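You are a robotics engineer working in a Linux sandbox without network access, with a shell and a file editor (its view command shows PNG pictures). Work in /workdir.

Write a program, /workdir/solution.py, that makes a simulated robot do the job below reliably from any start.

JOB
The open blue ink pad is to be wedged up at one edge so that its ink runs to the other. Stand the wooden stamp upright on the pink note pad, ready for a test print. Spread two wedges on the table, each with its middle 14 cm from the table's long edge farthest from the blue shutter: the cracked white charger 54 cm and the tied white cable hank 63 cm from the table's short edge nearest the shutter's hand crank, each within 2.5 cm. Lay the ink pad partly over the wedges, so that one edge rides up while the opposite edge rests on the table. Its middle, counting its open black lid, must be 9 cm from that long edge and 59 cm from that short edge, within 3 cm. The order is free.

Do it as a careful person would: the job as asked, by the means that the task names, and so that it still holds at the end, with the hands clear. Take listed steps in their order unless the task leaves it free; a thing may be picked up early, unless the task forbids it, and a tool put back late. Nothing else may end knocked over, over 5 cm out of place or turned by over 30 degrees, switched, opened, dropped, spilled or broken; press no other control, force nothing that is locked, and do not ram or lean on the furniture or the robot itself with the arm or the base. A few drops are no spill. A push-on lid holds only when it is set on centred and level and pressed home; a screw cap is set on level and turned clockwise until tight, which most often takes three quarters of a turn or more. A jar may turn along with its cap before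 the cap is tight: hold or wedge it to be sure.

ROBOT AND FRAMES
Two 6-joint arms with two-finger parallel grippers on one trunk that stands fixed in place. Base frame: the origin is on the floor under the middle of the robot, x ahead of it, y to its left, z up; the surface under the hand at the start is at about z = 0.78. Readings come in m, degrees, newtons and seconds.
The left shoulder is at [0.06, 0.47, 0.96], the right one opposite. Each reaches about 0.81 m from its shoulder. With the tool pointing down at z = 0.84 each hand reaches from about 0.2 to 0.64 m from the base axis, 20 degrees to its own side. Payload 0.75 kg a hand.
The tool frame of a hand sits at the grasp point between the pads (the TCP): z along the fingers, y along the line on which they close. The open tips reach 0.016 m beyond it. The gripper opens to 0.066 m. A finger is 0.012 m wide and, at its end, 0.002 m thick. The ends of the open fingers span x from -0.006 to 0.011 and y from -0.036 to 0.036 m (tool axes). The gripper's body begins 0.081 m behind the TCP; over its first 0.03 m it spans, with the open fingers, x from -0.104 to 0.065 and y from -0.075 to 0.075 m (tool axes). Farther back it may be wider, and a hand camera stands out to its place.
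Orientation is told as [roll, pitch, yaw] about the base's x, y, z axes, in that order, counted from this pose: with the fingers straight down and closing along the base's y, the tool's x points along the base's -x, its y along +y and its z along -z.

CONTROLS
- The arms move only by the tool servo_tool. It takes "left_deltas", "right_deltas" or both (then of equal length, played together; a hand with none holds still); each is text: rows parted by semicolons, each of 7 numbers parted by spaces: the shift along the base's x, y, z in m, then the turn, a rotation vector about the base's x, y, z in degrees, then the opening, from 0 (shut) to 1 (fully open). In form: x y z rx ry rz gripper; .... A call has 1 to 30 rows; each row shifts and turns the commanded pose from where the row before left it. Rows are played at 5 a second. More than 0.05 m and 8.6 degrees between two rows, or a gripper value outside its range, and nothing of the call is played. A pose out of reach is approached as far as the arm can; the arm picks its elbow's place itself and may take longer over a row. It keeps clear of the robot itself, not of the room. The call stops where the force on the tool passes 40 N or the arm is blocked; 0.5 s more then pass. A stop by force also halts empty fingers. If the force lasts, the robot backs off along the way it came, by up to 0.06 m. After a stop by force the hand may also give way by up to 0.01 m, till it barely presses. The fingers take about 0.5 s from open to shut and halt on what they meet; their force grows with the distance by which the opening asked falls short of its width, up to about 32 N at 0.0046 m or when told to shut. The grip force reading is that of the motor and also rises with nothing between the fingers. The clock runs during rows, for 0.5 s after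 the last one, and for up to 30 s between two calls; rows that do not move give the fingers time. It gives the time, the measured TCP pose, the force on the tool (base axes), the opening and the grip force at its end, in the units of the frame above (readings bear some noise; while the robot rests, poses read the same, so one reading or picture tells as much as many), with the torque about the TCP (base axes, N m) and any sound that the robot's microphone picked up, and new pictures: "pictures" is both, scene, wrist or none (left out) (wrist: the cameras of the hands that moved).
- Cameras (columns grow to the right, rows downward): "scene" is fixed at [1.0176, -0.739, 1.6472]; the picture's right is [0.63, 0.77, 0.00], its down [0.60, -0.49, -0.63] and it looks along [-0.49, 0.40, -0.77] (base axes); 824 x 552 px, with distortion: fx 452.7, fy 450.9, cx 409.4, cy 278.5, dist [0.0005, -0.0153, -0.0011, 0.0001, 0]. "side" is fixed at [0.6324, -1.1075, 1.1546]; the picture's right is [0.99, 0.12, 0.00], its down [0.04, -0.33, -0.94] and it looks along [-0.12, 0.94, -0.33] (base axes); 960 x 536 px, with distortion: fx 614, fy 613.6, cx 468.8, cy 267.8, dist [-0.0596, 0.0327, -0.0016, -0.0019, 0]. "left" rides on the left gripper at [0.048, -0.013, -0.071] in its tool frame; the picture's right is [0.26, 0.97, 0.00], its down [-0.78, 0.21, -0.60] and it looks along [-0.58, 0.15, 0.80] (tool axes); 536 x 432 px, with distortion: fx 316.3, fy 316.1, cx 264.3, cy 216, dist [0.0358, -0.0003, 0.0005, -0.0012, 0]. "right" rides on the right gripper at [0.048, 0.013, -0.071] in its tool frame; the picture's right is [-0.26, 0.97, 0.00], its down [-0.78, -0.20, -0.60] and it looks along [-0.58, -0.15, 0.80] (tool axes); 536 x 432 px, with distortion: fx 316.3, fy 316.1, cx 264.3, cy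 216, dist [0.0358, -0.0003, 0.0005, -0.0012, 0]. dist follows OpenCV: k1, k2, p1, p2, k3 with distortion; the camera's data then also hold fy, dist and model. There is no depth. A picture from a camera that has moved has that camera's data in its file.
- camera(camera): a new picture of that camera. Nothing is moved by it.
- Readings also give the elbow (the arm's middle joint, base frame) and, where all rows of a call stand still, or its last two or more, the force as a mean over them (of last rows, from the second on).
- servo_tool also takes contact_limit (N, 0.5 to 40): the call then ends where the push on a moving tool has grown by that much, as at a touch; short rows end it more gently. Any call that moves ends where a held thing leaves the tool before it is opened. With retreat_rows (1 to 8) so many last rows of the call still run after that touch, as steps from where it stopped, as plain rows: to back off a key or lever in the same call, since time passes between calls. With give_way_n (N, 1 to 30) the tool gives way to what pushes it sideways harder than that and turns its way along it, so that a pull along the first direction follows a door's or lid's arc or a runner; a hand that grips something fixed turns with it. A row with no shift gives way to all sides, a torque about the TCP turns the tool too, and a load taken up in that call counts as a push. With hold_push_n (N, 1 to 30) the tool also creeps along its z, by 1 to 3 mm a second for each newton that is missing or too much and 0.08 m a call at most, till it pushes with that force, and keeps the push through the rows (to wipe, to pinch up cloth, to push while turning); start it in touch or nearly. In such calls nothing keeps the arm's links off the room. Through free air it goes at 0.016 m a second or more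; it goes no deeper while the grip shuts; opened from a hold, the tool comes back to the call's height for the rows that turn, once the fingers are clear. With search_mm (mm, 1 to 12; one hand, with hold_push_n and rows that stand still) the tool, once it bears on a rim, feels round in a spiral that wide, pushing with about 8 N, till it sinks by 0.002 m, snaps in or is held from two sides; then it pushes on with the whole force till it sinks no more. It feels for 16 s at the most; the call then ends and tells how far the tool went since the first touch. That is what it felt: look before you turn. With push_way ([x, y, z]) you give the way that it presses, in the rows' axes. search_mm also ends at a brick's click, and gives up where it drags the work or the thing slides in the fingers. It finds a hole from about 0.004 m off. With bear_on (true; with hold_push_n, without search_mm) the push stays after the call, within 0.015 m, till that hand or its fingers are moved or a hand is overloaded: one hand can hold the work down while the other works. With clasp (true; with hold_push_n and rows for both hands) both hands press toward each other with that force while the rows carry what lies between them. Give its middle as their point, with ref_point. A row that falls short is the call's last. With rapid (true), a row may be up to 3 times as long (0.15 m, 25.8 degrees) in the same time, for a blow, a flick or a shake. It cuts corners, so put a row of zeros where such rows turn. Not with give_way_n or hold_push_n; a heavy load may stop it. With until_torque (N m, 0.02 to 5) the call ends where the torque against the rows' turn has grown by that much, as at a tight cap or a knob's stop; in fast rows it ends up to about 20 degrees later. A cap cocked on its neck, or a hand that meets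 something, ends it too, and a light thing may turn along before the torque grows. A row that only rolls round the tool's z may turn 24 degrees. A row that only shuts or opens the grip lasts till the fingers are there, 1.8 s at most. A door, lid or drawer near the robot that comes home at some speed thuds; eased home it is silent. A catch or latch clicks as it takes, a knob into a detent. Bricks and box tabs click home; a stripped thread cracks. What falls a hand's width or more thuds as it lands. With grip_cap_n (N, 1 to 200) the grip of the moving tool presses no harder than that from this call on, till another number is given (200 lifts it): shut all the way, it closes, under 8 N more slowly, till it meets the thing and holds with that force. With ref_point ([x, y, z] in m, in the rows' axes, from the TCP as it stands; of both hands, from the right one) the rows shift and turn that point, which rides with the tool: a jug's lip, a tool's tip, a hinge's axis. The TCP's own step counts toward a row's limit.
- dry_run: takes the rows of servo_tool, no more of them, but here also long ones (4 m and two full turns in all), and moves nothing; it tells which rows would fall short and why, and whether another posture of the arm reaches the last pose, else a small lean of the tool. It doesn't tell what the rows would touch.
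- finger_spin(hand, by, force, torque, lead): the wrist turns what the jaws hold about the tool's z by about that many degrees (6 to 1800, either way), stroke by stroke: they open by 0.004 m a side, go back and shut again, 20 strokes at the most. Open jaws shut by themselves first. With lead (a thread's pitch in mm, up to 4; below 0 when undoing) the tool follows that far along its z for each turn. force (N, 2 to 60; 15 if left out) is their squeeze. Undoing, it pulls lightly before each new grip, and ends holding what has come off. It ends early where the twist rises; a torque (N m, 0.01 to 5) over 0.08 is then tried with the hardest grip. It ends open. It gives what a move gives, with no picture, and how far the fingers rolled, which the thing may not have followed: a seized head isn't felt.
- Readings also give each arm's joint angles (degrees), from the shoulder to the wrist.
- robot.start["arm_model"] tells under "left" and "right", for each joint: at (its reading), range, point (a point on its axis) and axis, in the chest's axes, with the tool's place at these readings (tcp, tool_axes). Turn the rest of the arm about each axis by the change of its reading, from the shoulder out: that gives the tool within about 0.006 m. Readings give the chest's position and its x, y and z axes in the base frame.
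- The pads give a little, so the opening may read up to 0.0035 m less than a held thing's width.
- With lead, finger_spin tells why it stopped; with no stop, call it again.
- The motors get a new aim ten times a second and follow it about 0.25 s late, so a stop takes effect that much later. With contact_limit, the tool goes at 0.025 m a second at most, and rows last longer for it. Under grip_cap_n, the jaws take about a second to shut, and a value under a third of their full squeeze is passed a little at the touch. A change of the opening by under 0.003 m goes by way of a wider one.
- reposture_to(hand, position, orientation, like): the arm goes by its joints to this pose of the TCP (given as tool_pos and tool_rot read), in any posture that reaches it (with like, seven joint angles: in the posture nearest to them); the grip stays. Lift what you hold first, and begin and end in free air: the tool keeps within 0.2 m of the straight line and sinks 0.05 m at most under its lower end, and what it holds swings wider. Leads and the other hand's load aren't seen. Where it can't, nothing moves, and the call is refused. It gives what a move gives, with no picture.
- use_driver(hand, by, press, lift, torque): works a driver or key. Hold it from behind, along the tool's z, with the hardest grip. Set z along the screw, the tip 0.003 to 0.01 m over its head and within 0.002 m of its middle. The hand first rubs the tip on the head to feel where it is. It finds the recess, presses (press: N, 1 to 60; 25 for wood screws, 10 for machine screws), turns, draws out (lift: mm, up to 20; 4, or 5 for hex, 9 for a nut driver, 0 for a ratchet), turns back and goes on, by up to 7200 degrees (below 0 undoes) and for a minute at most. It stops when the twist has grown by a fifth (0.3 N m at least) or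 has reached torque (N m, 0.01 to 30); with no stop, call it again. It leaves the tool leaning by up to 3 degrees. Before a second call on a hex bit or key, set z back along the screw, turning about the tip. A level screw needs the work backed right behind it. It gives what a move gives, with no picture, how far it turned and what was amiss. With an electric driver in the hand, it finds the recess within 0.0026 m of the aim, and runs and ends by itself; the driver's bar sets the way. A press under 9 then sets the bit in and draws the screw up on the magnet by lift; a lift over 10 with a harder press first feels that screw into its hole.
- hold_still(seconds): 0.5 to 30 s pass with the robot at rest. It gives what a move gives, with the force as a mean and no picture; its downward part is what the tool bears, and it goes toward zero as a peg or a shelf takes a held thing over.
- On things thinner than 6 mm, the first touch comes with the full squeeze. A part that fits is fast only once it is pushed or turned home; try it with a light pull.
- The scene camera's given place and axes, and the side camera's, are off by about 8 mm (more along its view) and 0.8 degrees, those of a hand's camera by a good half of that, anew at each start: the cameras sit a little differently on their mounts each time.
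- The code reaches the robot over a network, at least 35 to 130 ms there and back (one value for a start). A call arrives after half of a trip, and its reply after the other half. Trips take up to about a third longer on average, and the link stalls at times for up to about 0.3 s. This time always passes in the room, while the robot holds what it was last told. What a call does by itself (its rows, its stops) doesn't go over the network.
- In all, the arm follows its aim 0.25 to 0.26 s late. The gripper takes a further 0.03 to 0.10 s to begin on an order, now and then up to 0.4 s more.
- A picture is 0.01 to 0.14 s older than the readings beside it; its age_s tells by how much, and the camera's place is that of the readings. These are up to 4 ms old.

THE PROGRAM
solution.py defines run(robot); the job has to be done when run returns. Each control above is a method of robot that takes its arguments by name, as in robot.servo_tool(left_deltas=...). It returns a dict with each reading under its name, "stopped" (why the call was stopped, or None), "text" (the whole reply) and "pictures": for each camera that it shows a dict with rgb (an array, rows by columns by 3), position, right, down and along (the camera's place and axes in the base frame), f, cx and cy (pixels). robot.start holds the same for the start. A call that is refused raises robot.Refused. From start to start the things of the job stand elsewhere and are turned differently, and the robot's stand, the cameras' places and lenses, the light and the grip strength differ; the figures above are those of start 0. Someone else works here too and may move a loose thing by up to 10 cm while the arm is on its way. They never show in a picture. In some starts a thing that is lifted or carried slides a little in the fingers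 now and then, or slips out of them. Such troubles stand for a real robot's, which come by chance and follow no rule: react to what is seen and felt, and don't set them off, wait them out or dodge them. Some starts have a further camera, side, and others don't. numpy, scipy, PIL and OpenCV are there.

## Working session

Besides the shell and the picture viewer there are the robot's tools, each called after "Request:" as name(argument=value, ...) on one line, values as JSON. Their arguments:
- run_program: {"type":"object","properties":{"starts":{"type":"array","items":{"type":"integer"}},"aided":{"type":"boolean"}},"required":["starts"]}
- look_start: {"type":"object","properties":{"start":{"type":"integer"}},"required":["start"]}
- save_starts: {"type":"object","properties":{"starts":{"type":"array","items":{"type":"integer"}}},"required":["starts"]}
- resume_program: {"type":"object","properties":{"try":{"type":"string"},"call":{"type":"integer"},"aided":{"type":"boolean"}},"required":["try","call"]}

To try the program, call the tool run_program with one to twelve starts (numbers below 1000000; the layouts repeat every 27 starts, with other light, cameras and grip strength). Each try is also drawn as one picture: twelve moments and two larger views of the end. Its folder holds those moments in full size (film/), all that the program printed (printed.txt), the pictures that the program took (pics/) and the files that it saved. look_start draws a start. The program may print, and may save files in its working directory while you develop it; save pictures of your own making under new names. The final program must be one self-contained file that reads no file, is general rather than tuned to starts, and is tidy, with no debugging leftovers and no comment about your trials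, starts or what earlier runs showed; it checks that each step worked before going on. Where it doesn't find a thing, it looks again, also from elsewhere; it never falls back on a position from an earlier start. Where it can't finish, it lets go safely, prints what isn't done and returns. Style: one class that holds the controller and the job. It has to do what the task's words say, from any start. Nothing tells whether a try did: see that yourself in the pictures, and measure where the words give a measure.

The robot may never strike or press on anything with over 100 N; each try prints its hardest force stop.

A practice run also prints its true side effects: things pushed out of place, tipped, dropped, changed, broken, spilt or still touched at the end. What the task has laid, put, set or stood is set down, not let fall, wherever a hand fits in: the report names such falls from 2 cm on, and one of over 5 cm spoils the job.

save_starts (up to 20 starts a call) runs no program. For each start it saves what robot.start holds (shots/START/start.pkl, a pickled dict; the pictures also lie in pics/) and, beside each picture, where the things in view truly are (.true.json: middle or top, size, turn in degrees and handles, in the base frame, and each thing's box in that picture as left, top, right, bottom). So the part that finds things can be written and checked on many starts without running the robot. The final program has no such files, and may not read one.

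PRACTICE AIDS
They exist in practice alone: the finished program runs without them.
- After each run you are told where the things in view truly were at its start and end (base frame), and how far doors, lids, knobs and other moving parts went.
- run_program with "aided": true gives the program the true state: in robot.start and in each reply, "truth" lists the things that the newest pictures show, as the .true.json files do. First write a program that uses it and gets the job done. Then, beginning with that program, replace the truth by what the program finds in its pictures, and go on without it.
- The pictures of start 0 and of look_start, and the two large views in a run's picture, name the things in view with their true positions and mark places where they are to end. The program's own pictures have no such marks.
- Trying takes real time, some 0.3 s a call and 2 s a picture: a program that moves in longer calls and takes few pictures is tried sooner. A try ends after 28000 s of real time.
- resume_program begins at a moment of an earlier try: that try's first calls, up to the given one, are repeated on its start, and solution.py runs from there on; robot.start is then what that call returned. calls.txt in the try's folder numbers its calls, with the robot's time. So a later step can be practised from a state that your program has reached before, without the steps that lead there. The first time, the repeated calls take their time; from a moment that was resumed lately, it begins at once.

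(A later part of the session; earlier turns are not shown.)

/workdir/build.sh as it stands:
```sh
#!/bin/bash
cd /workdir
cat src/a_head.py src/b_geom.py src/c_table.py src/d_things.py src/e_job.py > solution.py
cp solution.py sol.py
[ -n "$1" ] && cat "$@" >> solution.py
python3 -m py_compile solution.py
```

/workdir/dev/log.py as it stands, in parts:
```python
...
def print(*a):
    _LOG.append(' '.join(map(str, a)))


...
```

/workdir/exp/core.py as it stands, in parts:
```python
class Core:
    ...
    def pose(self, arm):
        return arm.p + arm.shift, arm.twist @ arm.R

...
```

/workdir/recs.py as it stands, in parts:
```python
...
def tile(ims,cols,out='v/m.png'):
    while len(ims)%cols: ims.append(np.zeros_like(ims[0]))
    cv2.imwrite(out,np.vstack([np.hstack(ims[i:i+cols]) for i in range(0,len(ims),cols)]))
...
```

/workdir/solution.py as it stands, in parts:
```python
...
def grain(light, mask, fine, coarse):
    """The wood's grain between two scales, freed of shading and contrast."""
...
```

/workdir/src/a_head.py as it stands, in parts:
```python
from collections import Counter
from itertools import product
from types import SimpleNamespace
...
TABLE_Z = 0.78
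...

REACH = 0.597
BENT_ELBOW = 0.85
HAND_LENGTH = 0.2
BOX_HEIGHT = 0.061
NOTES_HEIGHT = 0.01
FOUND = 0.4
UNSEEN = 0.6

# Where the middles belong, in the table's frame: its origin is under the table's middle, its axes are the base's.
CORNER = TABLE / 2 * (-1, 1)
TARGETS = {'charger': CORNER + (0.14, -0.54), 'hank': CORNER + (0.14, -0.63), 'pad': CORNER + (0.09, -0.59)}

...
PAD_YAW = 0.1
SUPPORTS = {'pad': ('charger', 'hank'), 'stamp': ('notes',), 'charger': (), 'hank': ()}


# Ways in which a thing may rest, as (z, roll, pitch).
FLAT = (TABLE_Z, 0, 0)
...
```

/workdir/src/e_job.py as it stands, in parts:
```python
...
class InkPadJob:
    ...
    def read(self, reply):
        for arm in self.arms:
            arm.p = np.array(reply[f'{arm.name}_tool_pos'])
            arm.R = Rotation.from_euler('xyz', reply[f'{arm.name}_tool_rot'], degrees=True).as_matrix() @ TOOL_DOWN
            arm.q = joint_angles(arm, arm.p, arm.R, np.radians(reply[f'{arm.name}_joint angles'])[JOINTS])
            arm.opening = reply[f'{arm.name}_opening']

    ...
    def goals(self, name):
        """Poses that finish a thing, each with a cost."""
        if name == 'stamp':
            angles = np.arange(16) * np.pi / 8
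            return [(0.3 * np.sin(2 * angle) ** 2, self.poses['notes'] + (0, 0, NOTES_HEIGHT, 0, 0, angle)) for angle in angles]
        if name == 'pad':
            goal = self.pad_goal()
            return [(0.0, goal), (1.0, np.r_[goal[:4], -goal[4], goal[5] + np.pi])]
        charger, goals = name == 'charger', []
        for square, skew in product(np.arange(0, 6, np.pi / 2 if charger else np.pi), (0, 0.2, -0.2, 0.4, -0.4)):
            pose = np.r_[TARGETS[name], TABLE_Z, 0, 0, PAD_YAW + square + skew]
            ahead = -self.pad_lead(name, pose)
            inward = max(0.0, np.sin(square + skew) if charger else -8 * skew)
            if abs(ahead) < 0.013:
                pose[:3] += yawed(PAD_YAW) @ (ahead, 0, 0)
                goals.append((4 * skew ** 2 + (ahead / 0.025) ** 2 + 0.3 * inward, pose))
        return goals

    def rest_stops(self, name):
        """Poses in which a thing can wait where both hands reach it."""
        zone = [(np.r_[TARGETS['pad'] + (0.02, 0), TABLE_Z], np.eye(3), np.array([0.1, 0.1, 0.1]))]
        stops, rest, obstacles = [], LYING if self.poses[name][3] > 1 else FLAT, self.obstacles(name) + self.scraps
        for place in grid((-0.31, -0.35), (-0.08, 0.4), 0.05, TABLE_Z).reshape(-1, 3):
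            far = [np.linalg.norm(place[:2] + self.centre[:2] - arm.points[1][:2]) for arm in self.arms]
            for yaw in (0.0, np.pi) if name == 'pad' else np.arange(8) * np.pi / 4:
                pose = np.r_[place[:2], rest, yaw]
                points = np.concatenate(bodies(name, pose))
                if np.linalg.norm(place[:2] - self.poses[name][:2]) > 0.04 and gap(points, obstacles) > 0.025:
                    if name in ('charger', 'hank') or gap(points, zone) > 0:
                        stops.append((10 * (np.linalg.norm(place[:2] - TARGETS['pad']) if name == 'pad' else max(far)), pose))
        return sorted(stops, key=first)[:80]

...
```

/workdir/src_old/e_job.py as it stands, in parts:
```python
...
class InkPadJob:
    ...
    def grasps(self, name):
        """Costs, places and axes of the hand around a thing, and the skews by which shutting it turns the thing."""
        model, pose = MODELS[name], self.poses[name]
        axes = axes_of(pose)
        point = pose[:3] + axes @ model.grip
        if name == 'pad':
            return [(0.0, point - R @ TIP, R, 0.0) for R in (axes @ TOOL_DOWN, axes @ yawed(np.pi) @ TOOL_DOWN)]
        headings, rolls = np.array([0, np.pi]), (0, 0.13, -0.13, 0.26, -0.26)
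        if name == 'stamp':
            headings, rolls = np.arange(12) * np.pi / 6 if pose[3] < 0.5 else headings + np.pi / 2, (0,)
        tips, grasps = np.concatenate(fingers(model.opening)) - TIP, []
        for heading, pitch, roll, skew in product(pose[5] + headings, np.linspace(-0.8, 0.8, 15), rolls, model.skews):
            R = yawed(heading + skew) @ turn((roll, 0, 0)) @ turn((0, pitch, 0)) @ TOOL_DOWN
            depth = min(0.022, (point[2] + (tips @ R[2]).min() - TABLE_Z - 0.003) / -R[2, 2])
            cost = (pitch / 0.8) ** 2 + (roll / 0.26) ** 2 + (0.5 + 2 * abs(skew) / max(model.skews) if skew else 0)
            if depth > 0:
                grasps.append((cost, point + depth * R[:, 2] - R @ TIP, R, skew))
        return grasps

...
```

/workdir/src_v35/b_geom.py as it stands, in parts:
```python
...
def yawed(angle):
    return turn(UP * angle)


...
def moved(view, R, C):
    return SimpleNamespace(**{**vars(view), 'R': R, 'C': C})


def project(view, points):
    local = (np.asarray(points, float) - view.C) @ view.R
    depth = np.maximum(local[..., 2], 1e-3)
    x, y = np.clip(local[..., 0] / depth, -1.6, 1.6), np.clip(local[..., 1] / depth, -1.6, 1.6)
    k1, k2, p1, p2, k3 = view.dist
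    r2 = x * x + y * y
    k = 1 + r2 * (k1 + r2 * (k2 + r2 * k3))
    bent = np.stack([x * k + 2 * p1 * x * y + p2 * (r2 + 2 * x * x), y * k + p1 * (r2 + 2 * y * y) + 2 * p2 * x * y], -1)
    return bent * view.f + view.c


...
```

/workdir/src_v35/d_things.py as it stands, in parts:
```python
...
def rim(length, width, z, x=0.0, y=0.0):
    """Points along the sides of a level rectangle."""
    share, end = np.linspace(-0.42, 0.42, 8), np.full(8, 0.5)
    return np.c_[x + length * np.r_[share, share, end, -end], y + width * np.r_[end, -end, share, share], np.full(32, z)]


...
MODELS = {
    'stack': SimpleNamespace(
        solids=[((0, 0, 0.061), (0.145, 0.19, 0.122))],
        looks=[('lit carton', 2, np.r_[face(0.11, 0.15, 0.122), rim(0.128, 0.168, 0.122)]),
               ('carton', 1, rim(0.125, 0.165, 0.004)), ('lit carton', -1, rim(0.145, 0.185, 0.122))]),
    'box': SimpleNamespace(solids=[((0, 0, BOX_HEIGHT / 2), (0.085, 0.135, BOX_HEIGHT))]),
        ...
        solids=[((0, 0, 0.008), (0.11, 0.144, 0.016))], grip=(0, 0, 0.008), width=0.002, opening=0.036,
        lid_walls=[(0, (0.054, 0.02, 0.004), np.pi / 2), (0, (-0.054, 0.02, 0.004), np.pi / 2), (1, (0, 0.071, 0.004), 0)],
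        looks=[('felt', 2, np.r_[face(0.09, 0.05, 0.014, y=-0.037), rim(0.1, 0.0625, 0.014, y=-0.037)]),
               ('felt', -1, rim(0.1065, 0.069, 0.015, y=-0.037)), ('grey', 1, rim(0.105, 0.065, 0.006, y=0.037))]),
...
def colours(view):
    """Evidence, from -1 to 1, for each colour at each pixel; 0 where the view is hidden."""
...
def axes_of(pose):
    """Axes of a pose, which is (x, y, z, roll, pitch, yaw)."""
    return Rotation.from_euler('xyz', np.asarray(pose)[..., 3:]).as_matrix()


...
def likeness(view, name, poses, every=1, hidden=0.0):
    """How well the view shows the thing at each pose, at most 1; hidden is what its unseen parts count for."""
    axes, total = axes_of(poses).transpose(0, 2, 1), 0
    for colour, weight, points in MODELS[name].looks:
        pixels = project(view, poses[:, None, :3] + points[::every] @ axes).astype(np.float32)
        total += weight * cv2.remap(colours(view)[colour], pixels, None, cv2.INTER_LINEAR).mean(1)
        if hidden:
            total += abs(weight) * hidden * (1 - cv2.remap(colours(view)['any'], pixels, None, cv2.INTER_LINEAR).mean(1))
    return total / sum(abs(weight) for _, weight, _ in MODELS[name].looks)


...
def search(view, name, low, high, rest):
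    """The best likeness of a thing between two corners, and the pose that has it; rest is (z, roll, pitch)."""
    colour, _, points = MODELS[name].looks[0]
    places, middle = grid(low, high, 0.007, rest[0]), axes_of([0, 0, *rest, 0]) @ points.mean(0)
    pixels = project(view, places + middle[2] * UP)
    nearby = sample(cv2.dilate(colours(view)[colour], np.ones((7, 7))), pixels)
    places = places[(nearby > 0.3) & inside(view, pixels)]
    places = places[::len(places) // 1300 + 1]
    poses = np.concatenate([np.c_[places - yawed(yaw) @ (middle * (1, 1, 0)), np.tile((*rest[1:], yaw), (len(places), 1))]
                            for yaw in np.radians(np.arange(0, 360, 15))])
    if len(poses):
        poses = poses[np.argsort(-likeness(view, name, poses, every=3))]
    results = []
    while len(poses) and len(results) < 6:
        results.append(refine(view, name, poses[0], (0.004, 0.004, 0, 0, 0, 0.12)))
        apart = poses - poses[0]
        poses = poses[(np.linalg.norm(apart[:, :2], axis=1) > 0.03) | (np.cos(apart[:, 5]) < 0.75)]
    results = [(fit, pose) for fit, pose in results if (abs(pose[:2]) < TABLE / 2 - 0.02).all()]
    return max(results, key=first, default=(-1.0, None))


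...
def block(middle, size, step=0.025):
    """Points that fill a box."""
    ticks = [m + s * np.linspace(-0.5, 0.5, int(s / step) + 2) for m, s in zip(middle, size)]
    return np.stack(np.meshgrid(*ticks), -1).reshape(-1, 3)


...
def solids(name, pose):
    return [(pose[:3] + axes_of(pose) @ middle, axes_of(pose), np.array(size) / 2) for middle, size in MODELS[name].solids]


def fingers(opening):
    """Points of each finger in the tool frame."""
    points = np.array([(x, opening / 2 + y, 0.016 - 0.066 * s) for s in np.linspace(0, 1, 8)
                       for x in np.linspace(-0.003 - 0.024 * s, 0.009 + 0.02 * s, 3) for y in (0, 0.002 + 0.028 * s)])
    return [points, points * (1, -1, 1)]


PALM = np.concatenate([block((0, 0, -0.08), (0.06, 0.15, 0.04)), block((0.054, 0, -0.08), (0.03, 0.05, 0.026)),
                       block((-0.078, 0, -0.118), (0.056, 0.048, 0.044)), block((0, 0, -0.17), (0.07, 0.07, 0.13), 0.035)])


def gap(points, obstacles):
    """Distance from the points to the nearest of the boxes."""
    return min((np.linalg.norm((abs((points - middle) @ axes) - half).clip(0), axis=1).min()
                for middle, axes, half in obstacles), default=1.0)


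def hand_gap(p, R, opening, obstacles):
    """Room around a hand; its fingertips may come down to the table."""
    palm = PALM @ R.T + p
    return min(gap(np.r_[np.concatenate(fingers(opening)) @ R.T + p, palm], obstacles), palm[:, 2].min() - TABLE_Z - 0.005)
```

```bash
cd /workdir && python3 - <<'EOF'
def edit(p,*pairs):
    s=open(p).read()
    for a,b in pairs:
        assert s.count(a)==1,a
        s=s.replace(a,b)
    open(p,'w').write(s)
edit('src/a_head.py',
("from collections import Counter\n",'''"""Wedges up the ink pad on the charger and the cable hank, and stands the stamp on the note pad.

The scene camera finds the table and the things on it, and maps the wood's grain. The hands' cameras match that grain
to learn where the hands truly are, and look at each thing closely before and after it is moved.
"""
from collections import Counter
'''),
("REACH = 0.597\nBENT_ELBOW = 0.85\nHAND_LENGTH = 0.2\nBOX_HEIGHT = 0.061\nNOTES_HEIGHT = 0.01\nFOUND = 0.4\nUNSEEN = 0.6\n",
"""REACH = 0.597
BENT_ELBOW = 0.85
HAND_LENGTH = 0.2
BOX_HEIGHT = 0.061
NOTES_HEIGHT = 0.01

# The likeness above which a thing counts as found, and what its hidden parts count for.
FOUND = 0.4
UNSEEN = 0.6
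"""),
("its axes are the base's.\n","its axes are the base's.\n# The robot faces the shutter across the table and has the hand crank on its left.\n"),
("'hank': ()}\n\n\n","'hank': ()}\n\n"))
edit('src/b_geom.py',
("    bent = np.stack([x * k + 2 * p1 * x * y + p2 * (r2 + 2 * x * x), y * k + p1 * (r2 + 2 * y * y) + 2 * p2 * x * y], -1)\n",
 "    bent = np.stack([x * k + 2 * p1 * x * y + p2 * (r2 + 2 * x * x),\n                     y * k + p1 * (r2 + 2 * y * y) + 2 * p2 * x * y], -1)\n"))
edit('src/d_things.py',
("    return np.c_[x + length * np.r_[share, share, end, -end], y + width * np.r_[end, -end, share, share], np.full(32, z)]\n",
 "    a, b = np.r_[share, share, end, -end], np.r_[end, -end, share, share]\n    return np.c_[x + length * a, y + width * b, np.full(a.size, z)]\n"),
("np.pi / 2), (1, (0, 0.071, 0.004), 0)],","np.pi / 2),\n                   (1, (0, 0.071, 0.004), 0)],"),
("            total += abs(weight) * hidden * (1 - cv2.remap(colours(view)['any'], pixels, None, cv2.INTER_LINEAR).mean(1))\n",
 "            shown = cv2.remap(colours(view)['any'], pixels, None, cv2.INTER_LINEAR).mean(1)\n            total += abs(weight) * hidden * (1 - shown)\n"),
("""    poses = np.concatenate([np.c_[places - yawed(yaw) @ (middle * (1, 1, 0)), np.tile((*rest[1:], yaw), (len(places), 1))]
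""","""    poses = np.concatenate([np.c_[places - yawed(yaw) @ (*middle[:2], 0), np.tile((*rest[1:], yaw), (len(places), 1))]
"""),
("    return [(pose[:3] + axes_of(pose) @ middle, axes_of(pose), np.array(size) / 2) for middle, size in MODELS[name].solids]\n",
 "    axes = axes_of(pose)\n    return [(pose[:3] + axes @ middle, axes, np.array(size) / 2) for middle, size in MODELS[name].solids]\n"),
("0.044)), block((0, 0, -0.17)","0.044)),\n                       block((0, 0, -0.17)"),
("    return min(gap(np.r_[np.concatenate(fingers(opening)) @ R.T + p, palm], obstacles), palm[:, 2].min() - TABLE_Z - 0.005)",
 "    whole = np.r_[np.concatenate(fingers(opening)) @ R.T + p, palm]\n    return min(gap(whole, obstacles), palm[:, 2].min() - TABLE_Z - 0.005)"))
edit('src/e_job.py',
("""            angles = np.arange(16) * np.pi / 8
            return [(0.3 * np.sin(2 * angle) ** 2, self.poses['notes'] + (0, 0, NOTES_HEIGHT, 0, 0, angle)) for angle in angles]
""","""            return [(0.3 * np.sin(2 * angle) ** 2, self.poses['notes'] + (0, 0, NOTES_HEIGHT, 0, 0, angle))
                    for angle in np.arange(16) * np.pi / 8]
"""),
("""            far = [np.linalg.norm(place[:2] + self.centre[:2] - arm.points[1][:2]) for arm in self.arms]
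""","""            far = max(np.linalg.norm(place[:2] + self.centre[:2] - arm.points[1][:2]) for arm in self.arms)
            cost = 10 * (np.linalg.norm(place[:2] - TARGETS['pad']) if name == 'pad' else far)
"""),
("stops.append((10 * (np.linalg.norm(place[:2] - TARGETS['pad']) if name == 'pad' else max(far)), pose))","stops.append((cost, pose))"))
EOF
./build.sh; awk 'length>120{print FILENAME":"FNR": "$0}' src/*.py; python3 -m pyflakes solution.py 2>&1 | head; python3 - <<'EOF'
import ast,re,collections
s=open('/workdir/solution.py').read(); t=ast.parse(s)
names=[n.name for n in ast.walk(t) if isinstance(n,ast.FunctionDef)]+[x.id for n in t.body if isinstance(n,ast.Assign) for x in n.targets if isinstance(x,ast.Name)]+[a.asname or a.name for n in t.body if isinstance(n,(ast.Import,ast.ImportFrom)) for a in n.names]
print([n for n in names if len(re.findall(r'\b'+n+r'\b',s))<2]); print(len(s.splitlines()))
EOF
sed -n 1,65p solution.py; grep -n "open(\|truth\|pickle" solution.py
```

```text
python3.13: No module named pyflakes
['__init__', 'minimize']
1332
"""Wedges up the ink pad on the charger and the cable hank, and stands the stamp on the note pad.

The scene camera finds the table and the things on it, and maps the wood's grain. The hands' cameras match that grain
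to learn where the hands truly are, and look at each thing closely before and after it is moved.
"""
from collections import Counter
from itertools import product
from types import SimpleNamespace

import cv2
import numpy as np
from scipy.ndimage import map_coordinates
from scipy.optimize import least_squares, minimize
from scipy.spatial.transform import Rotation

TABLE_Z = 0.78
TABLE = np.array([0.76, 1.22])
MAP_STEP = 0.002
UP = np.array([0.0, 0.0, 1.0])
TOOL_DOWN = np.diag([-1.0, 1.0, -1.0])
FULL_OPENING = 0.066
TIP = np.array([0.003, 0.0, 0.016])
JOINTS = [0, 1, 3, 4, 5, 6]
LIMIT_MARGINS = np.outer([0.12, 0.04, 0.12, 0.12, 0.12, 0.12], (1, -1))

# How far friction holds each joint back and how far the weight bends the shoulder, at a reach of half a metre.
FRICTION_LAG = np.radians([0.15, 1.15, 0.35, 0.12, 0.25, 0.18])
SHOULDER_SAG = np.radians(1.75)

REACH = 0.597
BENT_ELBOW = 0.85
HAND_LENGTH = 0.2
BOX_HEIGHT = 0.061
NOTES_HEIGHT = 0.01

# The likeness above which a thing counts as found, and what its hidden parts count for.
FOUND = 0.4
UNSEEN = 0.6

# Where the middles belong, in the table's frame: its origin is under the table's middle, its axes are the base's.
# The robot faces the shutter across the table and has the hand crank on its left.
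CORNER = TABLE / 2 * (-1, 1)
TARGETS = {'charger': CORNER + (0.14, -0.54), 'hank': CORNER + (0.14, -0.63), 'pad': CORNER + (0.09, -0.59)}

# The wedges differ in height, so the tilted pad meets them at different spans from its foot. Turning the whole
# arrangement a little lets both lie near their targets.
SPANS = {'charger': 0.088, 'hank': 0.043}
PAD_TILT = np.radians(16.5)
PAD_YAW = 0.1
SUPPORTS = {'pad': ('charger', 'hank'), 'stamp': ('notes',), 'charger': (), 'hank': ()}

# Ways in which a thing may rest, as (z, roll, pitch).
FLAT = (TABLE_Z, 0, 0)
LYING = (TABLE_Z + 0.016, np.pi / 2, 0)
ON_BOX = (TABLE_Z + BOX_HEIGHT, 0, 0)
WEDGED = (TABLE_Z + 0.055 * np.sin(PAD_TILT), 0, -PAD_TILT)
LEANING = [(TABLE_Z + 0.032, 0.46, 0), (TABLE_Z + 0.032, -0.46, 0), (TABLE_Z + 0.055, 0.42, 0),
           (TABLE_Z + 0.022, 0, 0.41), (TABLE_Z + 0.03, 0, -0.58)]

# ---------------------------------------------------------------- geometry

def first(pair):
    return pair[0]
```

```bash
cd /workdir && sed -i 's/import least_squares, minimize/import least_squares/' src/a_head.py && echo >> src/a_head.py && ./build.sh && grep -c "DEV" solution.py; sed -n 55,64p solution.py; cp -r src src_v37
```

```text
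0
ON_BOX = (TABLE_Z + BOX_HEIGHT, 0, 0)
WEDGED = (TABLE_Z + 0.055 * np.sin(PAD_TILT), 0, -PAD_TILT)
LEANING = [(TABLE_Z + 0.032, 0.46, 0), (TABLE_Z + 0.032, -0.46, 0), (TABLE_Z + 0.055, 0.42, 0),
           (TABLE_Z + 0.022, 0, 0.41), (TABLE_Z + 0.03, 0, -0.58)]


# ---------------------------------------------------------------- geometry

def first(pair):
    return pair[0]
```

Request:
run_program(starts=[100,101,102,103,104,105,106,107,108,109,110,111])

```text
start 100: the program ran to its end; ended at 245 s after 99 calls; force stops 0; side effects: none; picture: runs/037_start100/film.png
truly, at the start (base frame, m): rubber stamp middle [0.494, -0.29, 0.819], turned 132.0 degrees; sticky notes middle [0.341, -0.185, 0.785], turned 111.0 degrees; cracked wall charger middle [0.487, -0.103, 0.793], turned -98.0 degrees; packing table top [0.58, 0.1, 0.78], turned -90.0 degrees; tied cable hank middle [0.519, 0.045, 0.788], turned -90.0 degrees; ink pad middle [0.444, 0.3, 0.849], turned 0.0 degrees; seal label middle [0.607, -0.182, 0.899], turned 94.0 degrees; seal end of the sealed speaker box marked f middle [0.611, -0.182, 0.903], turned to 90.0 degrees (shut 0.0, open 90.0); flap of the sealed speaker box marked f middle [0.608, -0.181, 0.874], turned to -0.0 degrees (shut 0.0, open 70.0); flap of the unsealed speaker box middle [0.444, 0.235, 0.812], turned to 0.0 degrees (shut 0.0, open 70.0); seal label middle [0.607, -0.179, 0.837], turned 97.0 degrees; seal end of the loosely sealed speaker box middle [0.607, -0.271, 0.907], turned to 22.0 degrees (shut 0.0, open 90.0); seal label middle [0.605, -0.271, 0.899], turned 95.0 degrees; unsealed speaker box middle [0.444, 0.3, 0.811], turned 0.0 degrees; flap of the loosely sealed speaker box middle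 [0.607, -0.272, 0.874], turned to -0.0 degrees (shut 0.0, open 70.0); flap of the sealed speaker box marked d middle [0.609, -0.18, 0.812], turned to 0.0 degrees (shut 0.0, open 70.0)
truly, at the end (base frame, m): rubber stamp middle [0.343, -0.186, 0.829], turned 109.0 degrees; sticky notes middle [0.341, -0.185, 0.785], turned 111.0 degrees; cracked wall charger middle [0.347, 0.178, 0.793], turned -3.0 degrees; packing table top [0.58, 0.1, 0.78], turned -90.0 degrees; tied cable hank middle [0.33, 0.077, 0.788], turned -85.0 degrees; ink pad middle [0.283, 0.122, 0.802], turned 7.0 degrees; unsealed speaker box middle [0.444, 0.3, 0.811], turned 0.0 degrees; flap of the unsealed speaker box middle [0.444, 0.235, 0.812], turned to 0.0 degrees (shut 0.0, open 70.0); seal end of the loosely sealed speaker box middle [0.607, -0.271, 0.907], turned to 22.0 degrees (shut 0.0, open 90.0); seal label middle [0.605, -0.271, 0.899], turned 95.0 degrees; flap of the loosely sealed speaker box middle [0.607, -0.272, 0.874], turned to -0.0 degrees (shut 0.0, open 70.0); seal label middle [0.607, -0.182, 0.899], turned 94.0 degrees; seal label middle [0.607, -0.269, 0.837], turned 96.0 degrees; seal end of the sealed speaker box marked f middle [0.611, -0.182, 0.903], turned to 90.0 degrees (shut 0.0, open 90.0); flap of the sealed speaker box marked f middle [0.608, -0.181, 0.874], turned to -0.0 degrees (shut 0.0, open 70.0); flap of the sealed speaker box marked e middle [0.608, -0.266, 0.812], turned to 0.0 degrees (shut 0.0, open 70.0)
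truly, parts that move: seal end of the sealed speaker box marked f turns from 0 (shut) to 90 (open) degrees: 90 at the start, 90 to 90 on the way, 90 at the end; flap of the sealed speaker box marked f turns from 0 (shut) to 70 (open) degrees: -0 at the start, -0 to -0 on the way, -0 at the end; flap of the unsealed speaker box turns from 0 (shut) to 70 (open) degrees: 0 at the start, 0 to 0 on the way, 0 at the end; seal end of the loosely sealed speaker box turns from 0 (shut) to 90 (open) degrees: 22 at the start, 22 to 22 on the way, 22 at the end; flap of the loosely sealed speaker box turns from 0 (shut) to 70 (open) degrees: -0 at the start, -0 to -0 on the way, -0 at the end; flap of the sealed speaker box marked d turns from 0 (shut) to 70 (open) degrees: 0 at the start, 0 to 0 on the way, 0 at the end; flap of the sealed speaker box marked e turns from 0 (shut) to 70 (open) degrees: 0 at the start, 0 to 0 on the way, 0 at the end; curled stray label end turns from 0 (shut) to 90 (open) degrees: -64 at the start, -64 to -64 on the way, -64 at the end
The job is done.

start 101: the program ran to its end; ended at 251 s after 101 calls; force stops 0; side effects: none; picture: runs/037_start101/film.png
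truly, at the start (base frame, m): rubber stamp middle [0.49, -0.203, 0.819], turned 9.0 degrees; sticky notes middle [0.414, -0.377, 0.785], turned -103.0 degrees; cracked wall charger middle [0.668, -0.136, 0.793], turned 108.0 degrees; packing table top [0.63, 0.0, 0.78], turned -90.0 degrees; tied cable hank middle [0.422, -0.108, 0.788], turned -90.0 degrees; ink pad middle [0.509, 0.214, 0.849], turned 0.0 degrees; flap of the unsealed speaker box middle [0.508, 0.135, 0.812], turned to 0.0 degrees (shut 0.0, open 70.0); unsealed speaker box middle [0.508, 0.2, 0.811], turned 0.0 degrees; seal label middle [0.657, -0.282, 0.899], turned 94.0 degrees; seal end of the sealed speaker box marked f middle [0.661, -0.282, 0.903], turned to 90.0 degrees (shut 0.0, open 90.0); seal end of the loosely sealed speaker box middle [0.657, -0.371, 0.907], turned to 22.0 degrees (shut 0.0, open 90.0); seal label middle [0.655, -0.371, 0.899], turned 95.0 degrees; flap of the sealed speaker box marked f middle [0.658, -0.281, 0.874], turned to -0.0 degrees (shut 0.0, open 70.0); flap of the loosely sealed speaker box middle [0.657, -0.372, 0.874], turned to -0.0 degrees (shut 0.0, open 70.0); curled stray label middle [0.588, 0.028, 0.78], turned 115.0 degrees; curled stray label end middle [0.594, 0.031, 0.784], turned to -64.0 degrees (shut 0.0, open 90.0)
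truly, at the end (base frame, m): rubber stamp middle [0.419, -0.379, 0.829], turned -12.0 degrees; sticky notes middle [0.414, -0.377, 0.785], turned -103.0 degrees; cracked wall charger middle [0.398, 0.078, 0.793], turned -175.0 degrees; packing table top [0.63, 0.0, 0.78], turned -90.0 degrees; tied cable hank middle [0.381, -0.017, 0.788], turned -86.0 degrees; ink pad middle [0.337, 0.025, 0.803], turned 5.0 degrees; unsealed speaker box middle [0.508, 0.2, 0.811], turned 0.0 degrees; flap of the unsealed speaker box middle [0.508, 0.135, 0.812], turned to 0.0 degrees (shut 0.0, open 70.0); seal end of the loosely sealed speaker box middle [0.657, -0.371, 0.907], turned to 22.0 degrees (shut 0.0, open 90.0); seal label middle [0.655, -0.371, 0.899], turned 95.0 degrees; seal label middle [0.657, -0.282, 0.899], turned 94.0 degrees; seal end of the sealed speaker box marked f middle [0.661, -0.282, 0.903], turned to 90.0 degrees (shut 0.0, open 90.0); flap of the loosely sealed speaker box middle [0.657, -0.372, 0.874], turned to -0.0 degrees (shut 0.0, open 70.0); flap of the sealed speaker box marked f middle [0.658, -0.281, 0.874], turned to -0.0 degrees (shut 0.0, open 70.0)
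truly, parts that move: flap of the unsealed speaker box turns from 0 (shut) to 70 (open) degrees: 0 at the start, 0 to 0 on the way, 0 at the end; seal end of the sealed speaker box marked f turns from 0 (shut) to 90 (open) degrees: 90 at the start, 90 to 90 on the way, 90 at the end; seal end of the loosely sealed speaker box turns from 0 (shut) to 90 (open) degrees: 22 at the start, 22 to 22 on the way, 22 at the end; flap of the sealed speaker box marked f turns from 0 (shut) to 70 (open) degrees: -0 at the start, -0 to -0 on the way, -0 at the end; flap of the loosely sealed speaker box turns from 0 (shut) to 70 (open) degrees: -0 at the start, -0 to -0 on the way, -0 at the end; curled stray label end turns from 0 (shut) to 90 (open) degrees: -64 at the start, -64 to -64 on the way, -64 at the end; flap of the sealed speaker box marked d turns from 0 (shut) to 70 (open) degrees: 0 at the start, 0 to 0 on the way, 0 at the end; flap of the sealed speaker box marked e turns from 0 (shut) to 70 (open) degrees: 0 at the start, 0 to 0 on the way, 0 at the end
The job is done.

start 102: the program ran to its end; ended at 303 s after 117 calls; force stops 0; side effects: none; picture: runs/037_start102/film.png
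truly, at the start (base frame, m): rubber stamp middle [0.516, -0.316, 0.819], turned 147.0 degrees; sticky notes middle [0.378, -0.299, 0.785], turned -5.0 degrees; cracked wall charger middle [0.499, -0.17, 0.793], turned -149.0 degrees; packing table top [0.68, 0.05, 0.78], turned -90.0 degrees; tied cable hank middle [0.51, -0.081, 0.788], turned -90.0 degrees; ink pad middle [0.381, 0.25, 0.849], turned 0.0 degrees; flap of the unsealed speaker box middle [0.381, 0.185, 0.812], turned to 0.0 degrees (shut 0.0, open 70.0); unsealed speaker box middle [0.381, 0.25, 0.811], turned 0.0 degrees; curled stray label middle [0.638, 0.078, 0.78], turned 115.0 degrees; curled stray label end middle [0.644, 0.081, 0.784], turned to -64.0 degrees (shut 0.0, open 90.0); label sheet middle [0.706, 0.125, 0.78], turned -83.0 degrees; seal label middle [0.707, -0.232, 0.899], turned 94.0 degrees; seal end of the sealed speaker box marked f middle [0.711, -0.232, 0.903], turned to 90.0 degrees (shut 0.0, open 90.0)
truly, at the end (base frame, m): rubber stamp middle [0.379, -0.299, 0.829], turned 174.0 degrees; sticky notes middle [0.378, -0.299, 0.785], turned -5.0 degrees; cracked wall charger middle [0.448, 0.121, 0.793], turned -174.0 degrees; packing table top [0.68, 0.05, 0.78], turned -90.0 degrees; tied cable hank middle [0.431, 0.031, 0.788], turned -73.0 degrees; ink pad middle [0.386, 0.075, 0.802], turned 7.0 degrees; unsealed speaker box middle [0.381, 0.25, 0.811], turned 0.0 degrees; flap of the unsealed speaker box middle [0.381, 0.185, 0.812], turned to 0.0 degrees (shut 0.0, open 70.0)
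truly, parts that move: flap of the unsealed speaker box turns from 0 (shut) to 70 (open) degrees: 0 at the start, 0 to 0 on the way, 0 at the end; curled stray label end turns from 0 (shut) to 90 (open) degrees: -64 at the start, -64 to -64 on the way, -64 at the end; seal end of the sealed speaker box marked f turns from 0 (shut) to 90 (open) degrees: 90 at the start, 90 to 90 on the way, 90 at the end; flap of the sealed speaker box marked f turns from 0 (shut) to 70 (open) degrees: -0 at the start, -0 to -0 on the way, -0 at the end; flap of the sealed speaker box marked d turns from 0 (shut) to 70 (open) degrees: 0 at the start, 0 to 0 on the way, 0 at the end; end of the label in the tenth column of the first  turns from 0 (shut) to 90 (open) degrees: -0 at the start, -0 to -0 on the way, -0 at the end; end of the label in the ninth column of the first  turns from 0 (shut) to 90 (open) degrees: -0 at the start, -0 to -0 on the way, -0 at the end; second strip of backing paper turns from 0 (shut) to 100 (open) degrees: -4 at the start, -4 to -4 on the way, -4 at the end
The job is done.

start 103: the program ran to its end; ended at 259 s after 102 calls; force stops 0; side effects: none; picture: runs/037_start103/film.png
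truly, at the start (base frame, m): rubber stamp middle [0.476, -0.224, 0.819], turned 54.0 degrees; sticky notes middle [0.351, -0.259, 0.785], turned -90.0 degrees; cracked wall charger middle [0.477, -0.097, 0.793], turned 9.0 degrees; packing table top [0.58, 0.05, 0.78], turned -90.0 degrees; tied cable hank middle [0.463, -0.026, 0.788], turned -90.0 degrees; ink pad middle [0.319, 0.25, 0.849], turned 0.0 degrees; flap of the unsealed speaker box middle [0.319, 0.185, 0.812], turned to 0.0 degrees (shut 0.0, open 70.0); unsealed speaker box middle [0.319, 0.25, 0.811], turned 0.0 degrees; curled stray label middle [0.538, 0.078, 0.78], turned 115.0 degrees; curled stray label end middle [0.544, 0.081, 0.784], turned to -64.0 degrees (shut 0.0, open 90.0); label sheet middle [0.606, 0.125, 0.78], turned -83.0 degrees; seal label middle [0.607, -0.232, 0.899], turned 94.0 degrees; seal end of the sealed speaker box marked f middle [0.611, -0.232, 0.903], turned to 90.0 degrees (shut 0.0, open 90.0); flap of the sealed speaker box marked f middle [0.608, -0.231, 0.874], turned to -0.0 degrees (shut 0.0, open 70.0); second strip of backing paper middle [0.638, 0.129, 0.78], turned to -4.0 degrees (shut 0.0, open 100.0); seal end of the loosely sealed speaker box middle [0.607, -0.321, 0.907], turned to 22.0 degrees (shut 0.0, open 90.0)
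truly, at the end (base frame, m): rubber stamp middle [0.35, -0.259, 0.829], turned 91.0 degrees; sticky notes middle [0.351, -0.259, 0.785], turned -90.0 degrees; cracked wall charger middle [0.346, 0.125, 0.793], turned 5.0 degrees; packing table top [0.58, 0.05, 0.78], turned -90.0 degrees; tied cable hank middle [0.334, 0.033, 0.788], turned -85.0 degrees; ink pad middle [0.287, 0.073, 0.802], turned 10.0 degrees; unsealed speaker box middle [0.319, 0.25, 0.811], turned 0.0 degrees; flap of the unsealed speaker box middle [0.319, 0.185, 0.812], turned to 0.0 degrees (shut 0.0, open 70.0); seal end of the loosely sealed speaker box middle [0.607, -0.321, 0.907], turned to 22.0 degrees (shut 0.0, open 90.0); seal label middle [0.605, -0.321, 0.899], turned 95.0 degrees; flap of the loosely sealed speaker box middle [0.607, -0.322, 0.874], turned to -0.0 degrees (shut 0.0, open 70.0); seal label middle [0.607, -0.232, 0.899], turned 94.0 degrees; seal end of the sealed speaker box marked f middle [0.611, -0.232, 0.903], turned to 90.0 degrees (shut 0.0, open 90.0); flap of the sealed speaker box marked f middle [0.608, -0.231, 0.874], turned to -0.0 degrees (shut 0.0, open 70.0); seal label middle [0.607, -0.319, 0.837], turned 96.0 degrees; seal label middle [0.607, -0.229, 0.837], turned 97.0 degrees
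truly, parts that move: flap of the unsealed speaker box turns from 0 (shut) to 70 (open) degrees: 0 at the start, 0 to 0 on the way, 0 at the end; curled stray label end turns from 0 (shut) to 90 (open) degrees: -64 at the start, -64 to -64 on the way, -64 at the end; seal end of the sealed speaker box marked f turns from 0 (shut) to 90 (open) degrees: 90 at the start, 90 to 90 on the way, 90 at the end; flap of the sealed speaker box marked f turns from 0 (shut) to 70 (open) degrees: -0 at the start, -0 to -0 on the way, -0 at the end; second strip of backing paper turns from 0 (shut) to 100 (open) degrees: -4 at the start, -4 to -4 on the way, -4 at the end; seal end of the loosely sealed speaker box turns from 0 (shut) to 90 (open) degrees: 22 at the start, 22 to 22 on the way, 22 at the end; flap of the loosely sealed speaker box turns from 0 (shut) to 70 (open) degrees: -0 at the start, -0 to -0 on the way, -0 at the end; flap of the sealed speaker box marked d turns from 0 (shut) to 70 (open) degrees: 0 at the start, 0 to 0 on the way, 0 at the end
The job is done.

start 104: the program ran to its end; ended at 279 s after 106 calls; force stops 0; side effects: none; picture: runs/037_start104/film.png
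truly, at the start (base frame, m): rubber stamp middle [0.488, -0.289, 0.819], turned -31.0 degrees; sticky notes middle [0.342, -0.34, 0.785], turned -76.0 degrees; cracked wall charger middle [0.506, 0.004, 0.793], turned 10.0 degrees; packing table top [0.58, 0.05, 0.78], turned -90.0 degrees; tied cable hank middle [0.593, 0.021, 0.788], turned -90.0 degrees; ink pad middle [0.4, 0.307, 0.849], turned 0.0 degrees; flap of the unsealed speaker box middle [0.4, 0.242, 0.812], turned to 0.0 degrees (shut 0.0, open 70.0); unsealed speaker box middle [0.4, 0.307, 0.811], turned 0.0 degrees; curled stray label middle [0.538, 0.078, 0.78], turned 115.0 degrees; curled stray label end middle [0.544, 0.081, 0.784], turned to -64.0 degrees (shut 0.0, open 90.0); seal label middle [0.607, -0.232, 0.899], turned 94.0 degrees; seal end of the sealed speaker box marked f middle [0.611, -0.232, 0.903], turned to 90.0 degrees (shut 0.0, open 90.0); flap of the sealed speaker box marked f middle [0.608, -0.231, 0.874], turned to -0.0 degrees (shut 0.0, open 70.0); seal end of the loosely sealed speaker box middle [0.607, -0.321, 0.907], turned to 22.0 degrees (shut 0.0, open 90.0); seal label middle [0.605, -0.321, 0.899], turned 95.0 degrees; label sheet middle [0.606, 0.125, 0.78], turned -83.0 degrees
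truly, at the end (base frame, m): rubber stamp middle [0.342, -0.339, 0.829], turned 13.0 degrees; sticky notes middle [0.342, -0.34, 0.785], turned -76.0 degrees; cracked wall charger middle [0.346, 0.121, 0.793], turned 5.0 degrees; packing table top [0.58, 0.05, 0.78], turned -90.0 degrees; tied cable hank middle [0.332, 0.031, 0.788], turned -86.0 degrees; ink pad middle [0.286, 0.074, 0.802], turned 9.0 degrees; unsealed speaker box middle [0.4, 0.307, 0.811], turned 0.0 degrees; flap of the unsealed speaker box middle [0.4, 0.242, 0.812], turned to 0.0 degrees (shut 0.0, open 70.0); seal end of the loosely sealed speaker box middle [0.607, -0.321, 0.907], turned to 22.0 degrees (shut 0.0, open 90.0); seal label middle [0.605, -0.321, 0.899], turned 95.0 degrees; flap of the loosely sealed speaker box middle [0.607, -0.322, 0.874], turned to -0.0 degrees (shut 0.0, open 70.0); seal label middle [0.607, -0.232, 0.899], turned 94.0 degrees; seal end of the sealed speaker box marked f middle [0.611, -0.232, 0.903], turned to 90.0 degrees (shut 0.0, open 90.0); seal label middle [0.607, -0.319, 0.837], turned 96.0 degrees; flap of the sealed speaker box marked f middle [0.608, -0.231, 0.874], turned to -0.0 degrees (shut 0.0, open 70.0); flap of the sealed speaker box marked e middle [0.608, -0.316, 0.812], turned to 0.0 degrees (shut 0.0, open 70.0)
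truly, parts that move: flap of the unsealed speaker box turns from 0 (shut) to 70 (open) degrees: 0 at the start, 0 to 0 on the way, 0 at the end; curled stray label end turns from 0 (shut) to 90 (open) degrees: -64 at the start, -64 to -64 on the way, -64 at the end; seal end of the sealed speaker box marked f turns from 0 (shut) to 90 (open) degrees: 90 at the start, 90 to 90 on the way, 90 at the end; flap of the sealed speaker box marked f turns from 0 (shut) to 70 (open) degrees: -0 at the start, -0 to -0 on the way, -0 at the end; seal end of the loosely sealed speaker box turns from 0 (shut) to 90 (open) degrees: 22 at the start, 22 to 22 on the way, 22 at the end; flap of the loosely sealed speaker box turns from 0 (shut) to 70 (open) degrees: -0 at the start, -0 to -0 on the way, -0 at the end; flap of the sealed speaker box marked d turns from 0 (shut) to 70 (open) degrees: 0 at the start, 0 to 0 on the way, 0 at the end; flap of the sealed speaker box marked e turns from 0 (shut) to 70 (open) degrees: 0 at the start, 0 to 0 on the way, 0 at the end
Looking again, because the charger has moved.
The job is done.

start 105: the program ran to its end; ended at 312 s after 119 calls; force stops 0; side effects: none; picture: runs/037_start105/film.png
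truly, at the start (base frame, m): rubber stamp middle [0.525, -0.27, 0.819], turned 83.0 degrees; sticky notes middle [0.373, -0.274, 0.785], turned -17.0 degrees; cracked wall charger middle [0.502, -0.151, 0.793], turned 133.0 degrees; packing table top [0.63, 0.05, 0.78], turned -90.0 degrees; tied cable hank middle [0.629, -0.098, 0.788], turned -90.0 degrees; ink pad middle [0.532, 0.25, 0.849], turned 0.0 degrees; flap of the unsealed speaker box middle [0.532, 0.185, 0.812], turned to 0.0 degrees (shut 0.0, open 70.0); unsealed speaker box middle [0.532, 0.25, 0.811], turned 0.0 degrees; curled stray label middle [0.588, 0.079, 0.78], turned 115.0 degrees; curled stray label end middle [0.594, 0.081, 0.784], turned to -64.0 degrees (shut 0.0, open 90.0); label sheet middle [0.656, 0.125, 0.78], turned -83.0 degrees; second strip of backing paper middle [0.688, 0.129, 0.78], turned to -4.0 degrees (shut 0.0, open 100.0); end of the label in the third column of the first  middle [0.695, 0.165, 0.781], turned to -0.0 degrees (shut 0.0, open 90.0); end of the label in the fourth column of the first middle [0.697, 0.151, 0.781], turned to -0.0 degrees (shut 0.0, open 90.0); end of the label in the second column of the first middle [0.694, 0.178, 0.781], turned to -0.0 degrees (shut 0.0, open 90.0); end of the label in the fifth column of the first  middle [0.699, 0.138, 0.781], turned to -0.0 degrees (shut 0.0, open 90.0)
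truly, at the end (base frame, m): rubber stamp middle [0.375, -0.278, 0.829], turned 74.0 degrees; sticky notes middle [0.373, -0.274, 0.785], turned -17.0 degrees; cracked wall charger middle [0.391, 0.121, 0.793], turned -84.0 degrees; packing table top [0.63, 0.05, 0.78], turned -90.0 degrees; tied cable hank middle [0.382, 0.029, 0.788], turned -85.0 degrees; ink pad middle [0.336, 0.073, 0.802], turned 7.0 degrees; unsealed speaker box middle [0.532, 0.25, 0.811], turned 0.0 degrees; flap of the unsealed speaker box middle [0.532, 0.185, 0.812], turned to -0.0 degrees (shut 0.0, open 70.0); seal end of the loosely sealed speaker box middle [0.657, -0.321, 0.907], turned to 22.0 degrees (shut 0.0, open 90.0); seal label middle [0.655, -0.321, 0.899], turned 95.0 degrees
truly, parts that move: flap of the unsealed speaker box turns from 0 (shut) to 70 (open) degrees: 0 at the start, 0 to 0 on the way, -0 at the end; curled stray label end turns from 0 (shut) to 90 (open) degrees: -64 at the start, -64 to -64 on the way, -64 at the end; second strip of backing paper turns from 0 (shut) to 100 (open) degrees: -4 at the start, -4 to -4 on the way, -4 at the end; end of the label in the third column of the first  turns from 0 (shut) to 90 (open) degrees: -0 at the start, -0 to -0 on the way, -0 at the end; end of the label in the fourth column of the first turns from 0 (shut) to 90 (open) degrees: -0 at the start, -0 to -0 on the way, -0 at the end; end of the label in the second column of the first turns from 0 (shut) to 90 (open) degrees: -0 at the start, -0 to -0 on the way, -0 at the end; end of the label in the fifth column of the first  turns from 0 (shut) to 90 (open) degrees: -0 at the start, -0 to -0 on the way, -0 at the end; seal end of the loosely sealed speaker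 box turns from 0 (shut) to 90 (open) degrees: 22 at the start, 22 to 22 on the way, 22 at the end
The job is done.

start 106: the program ran to its end; ended at 354 s after 121 calls; force stops 0; side effects: none; picture: runs/037_start106/film.png
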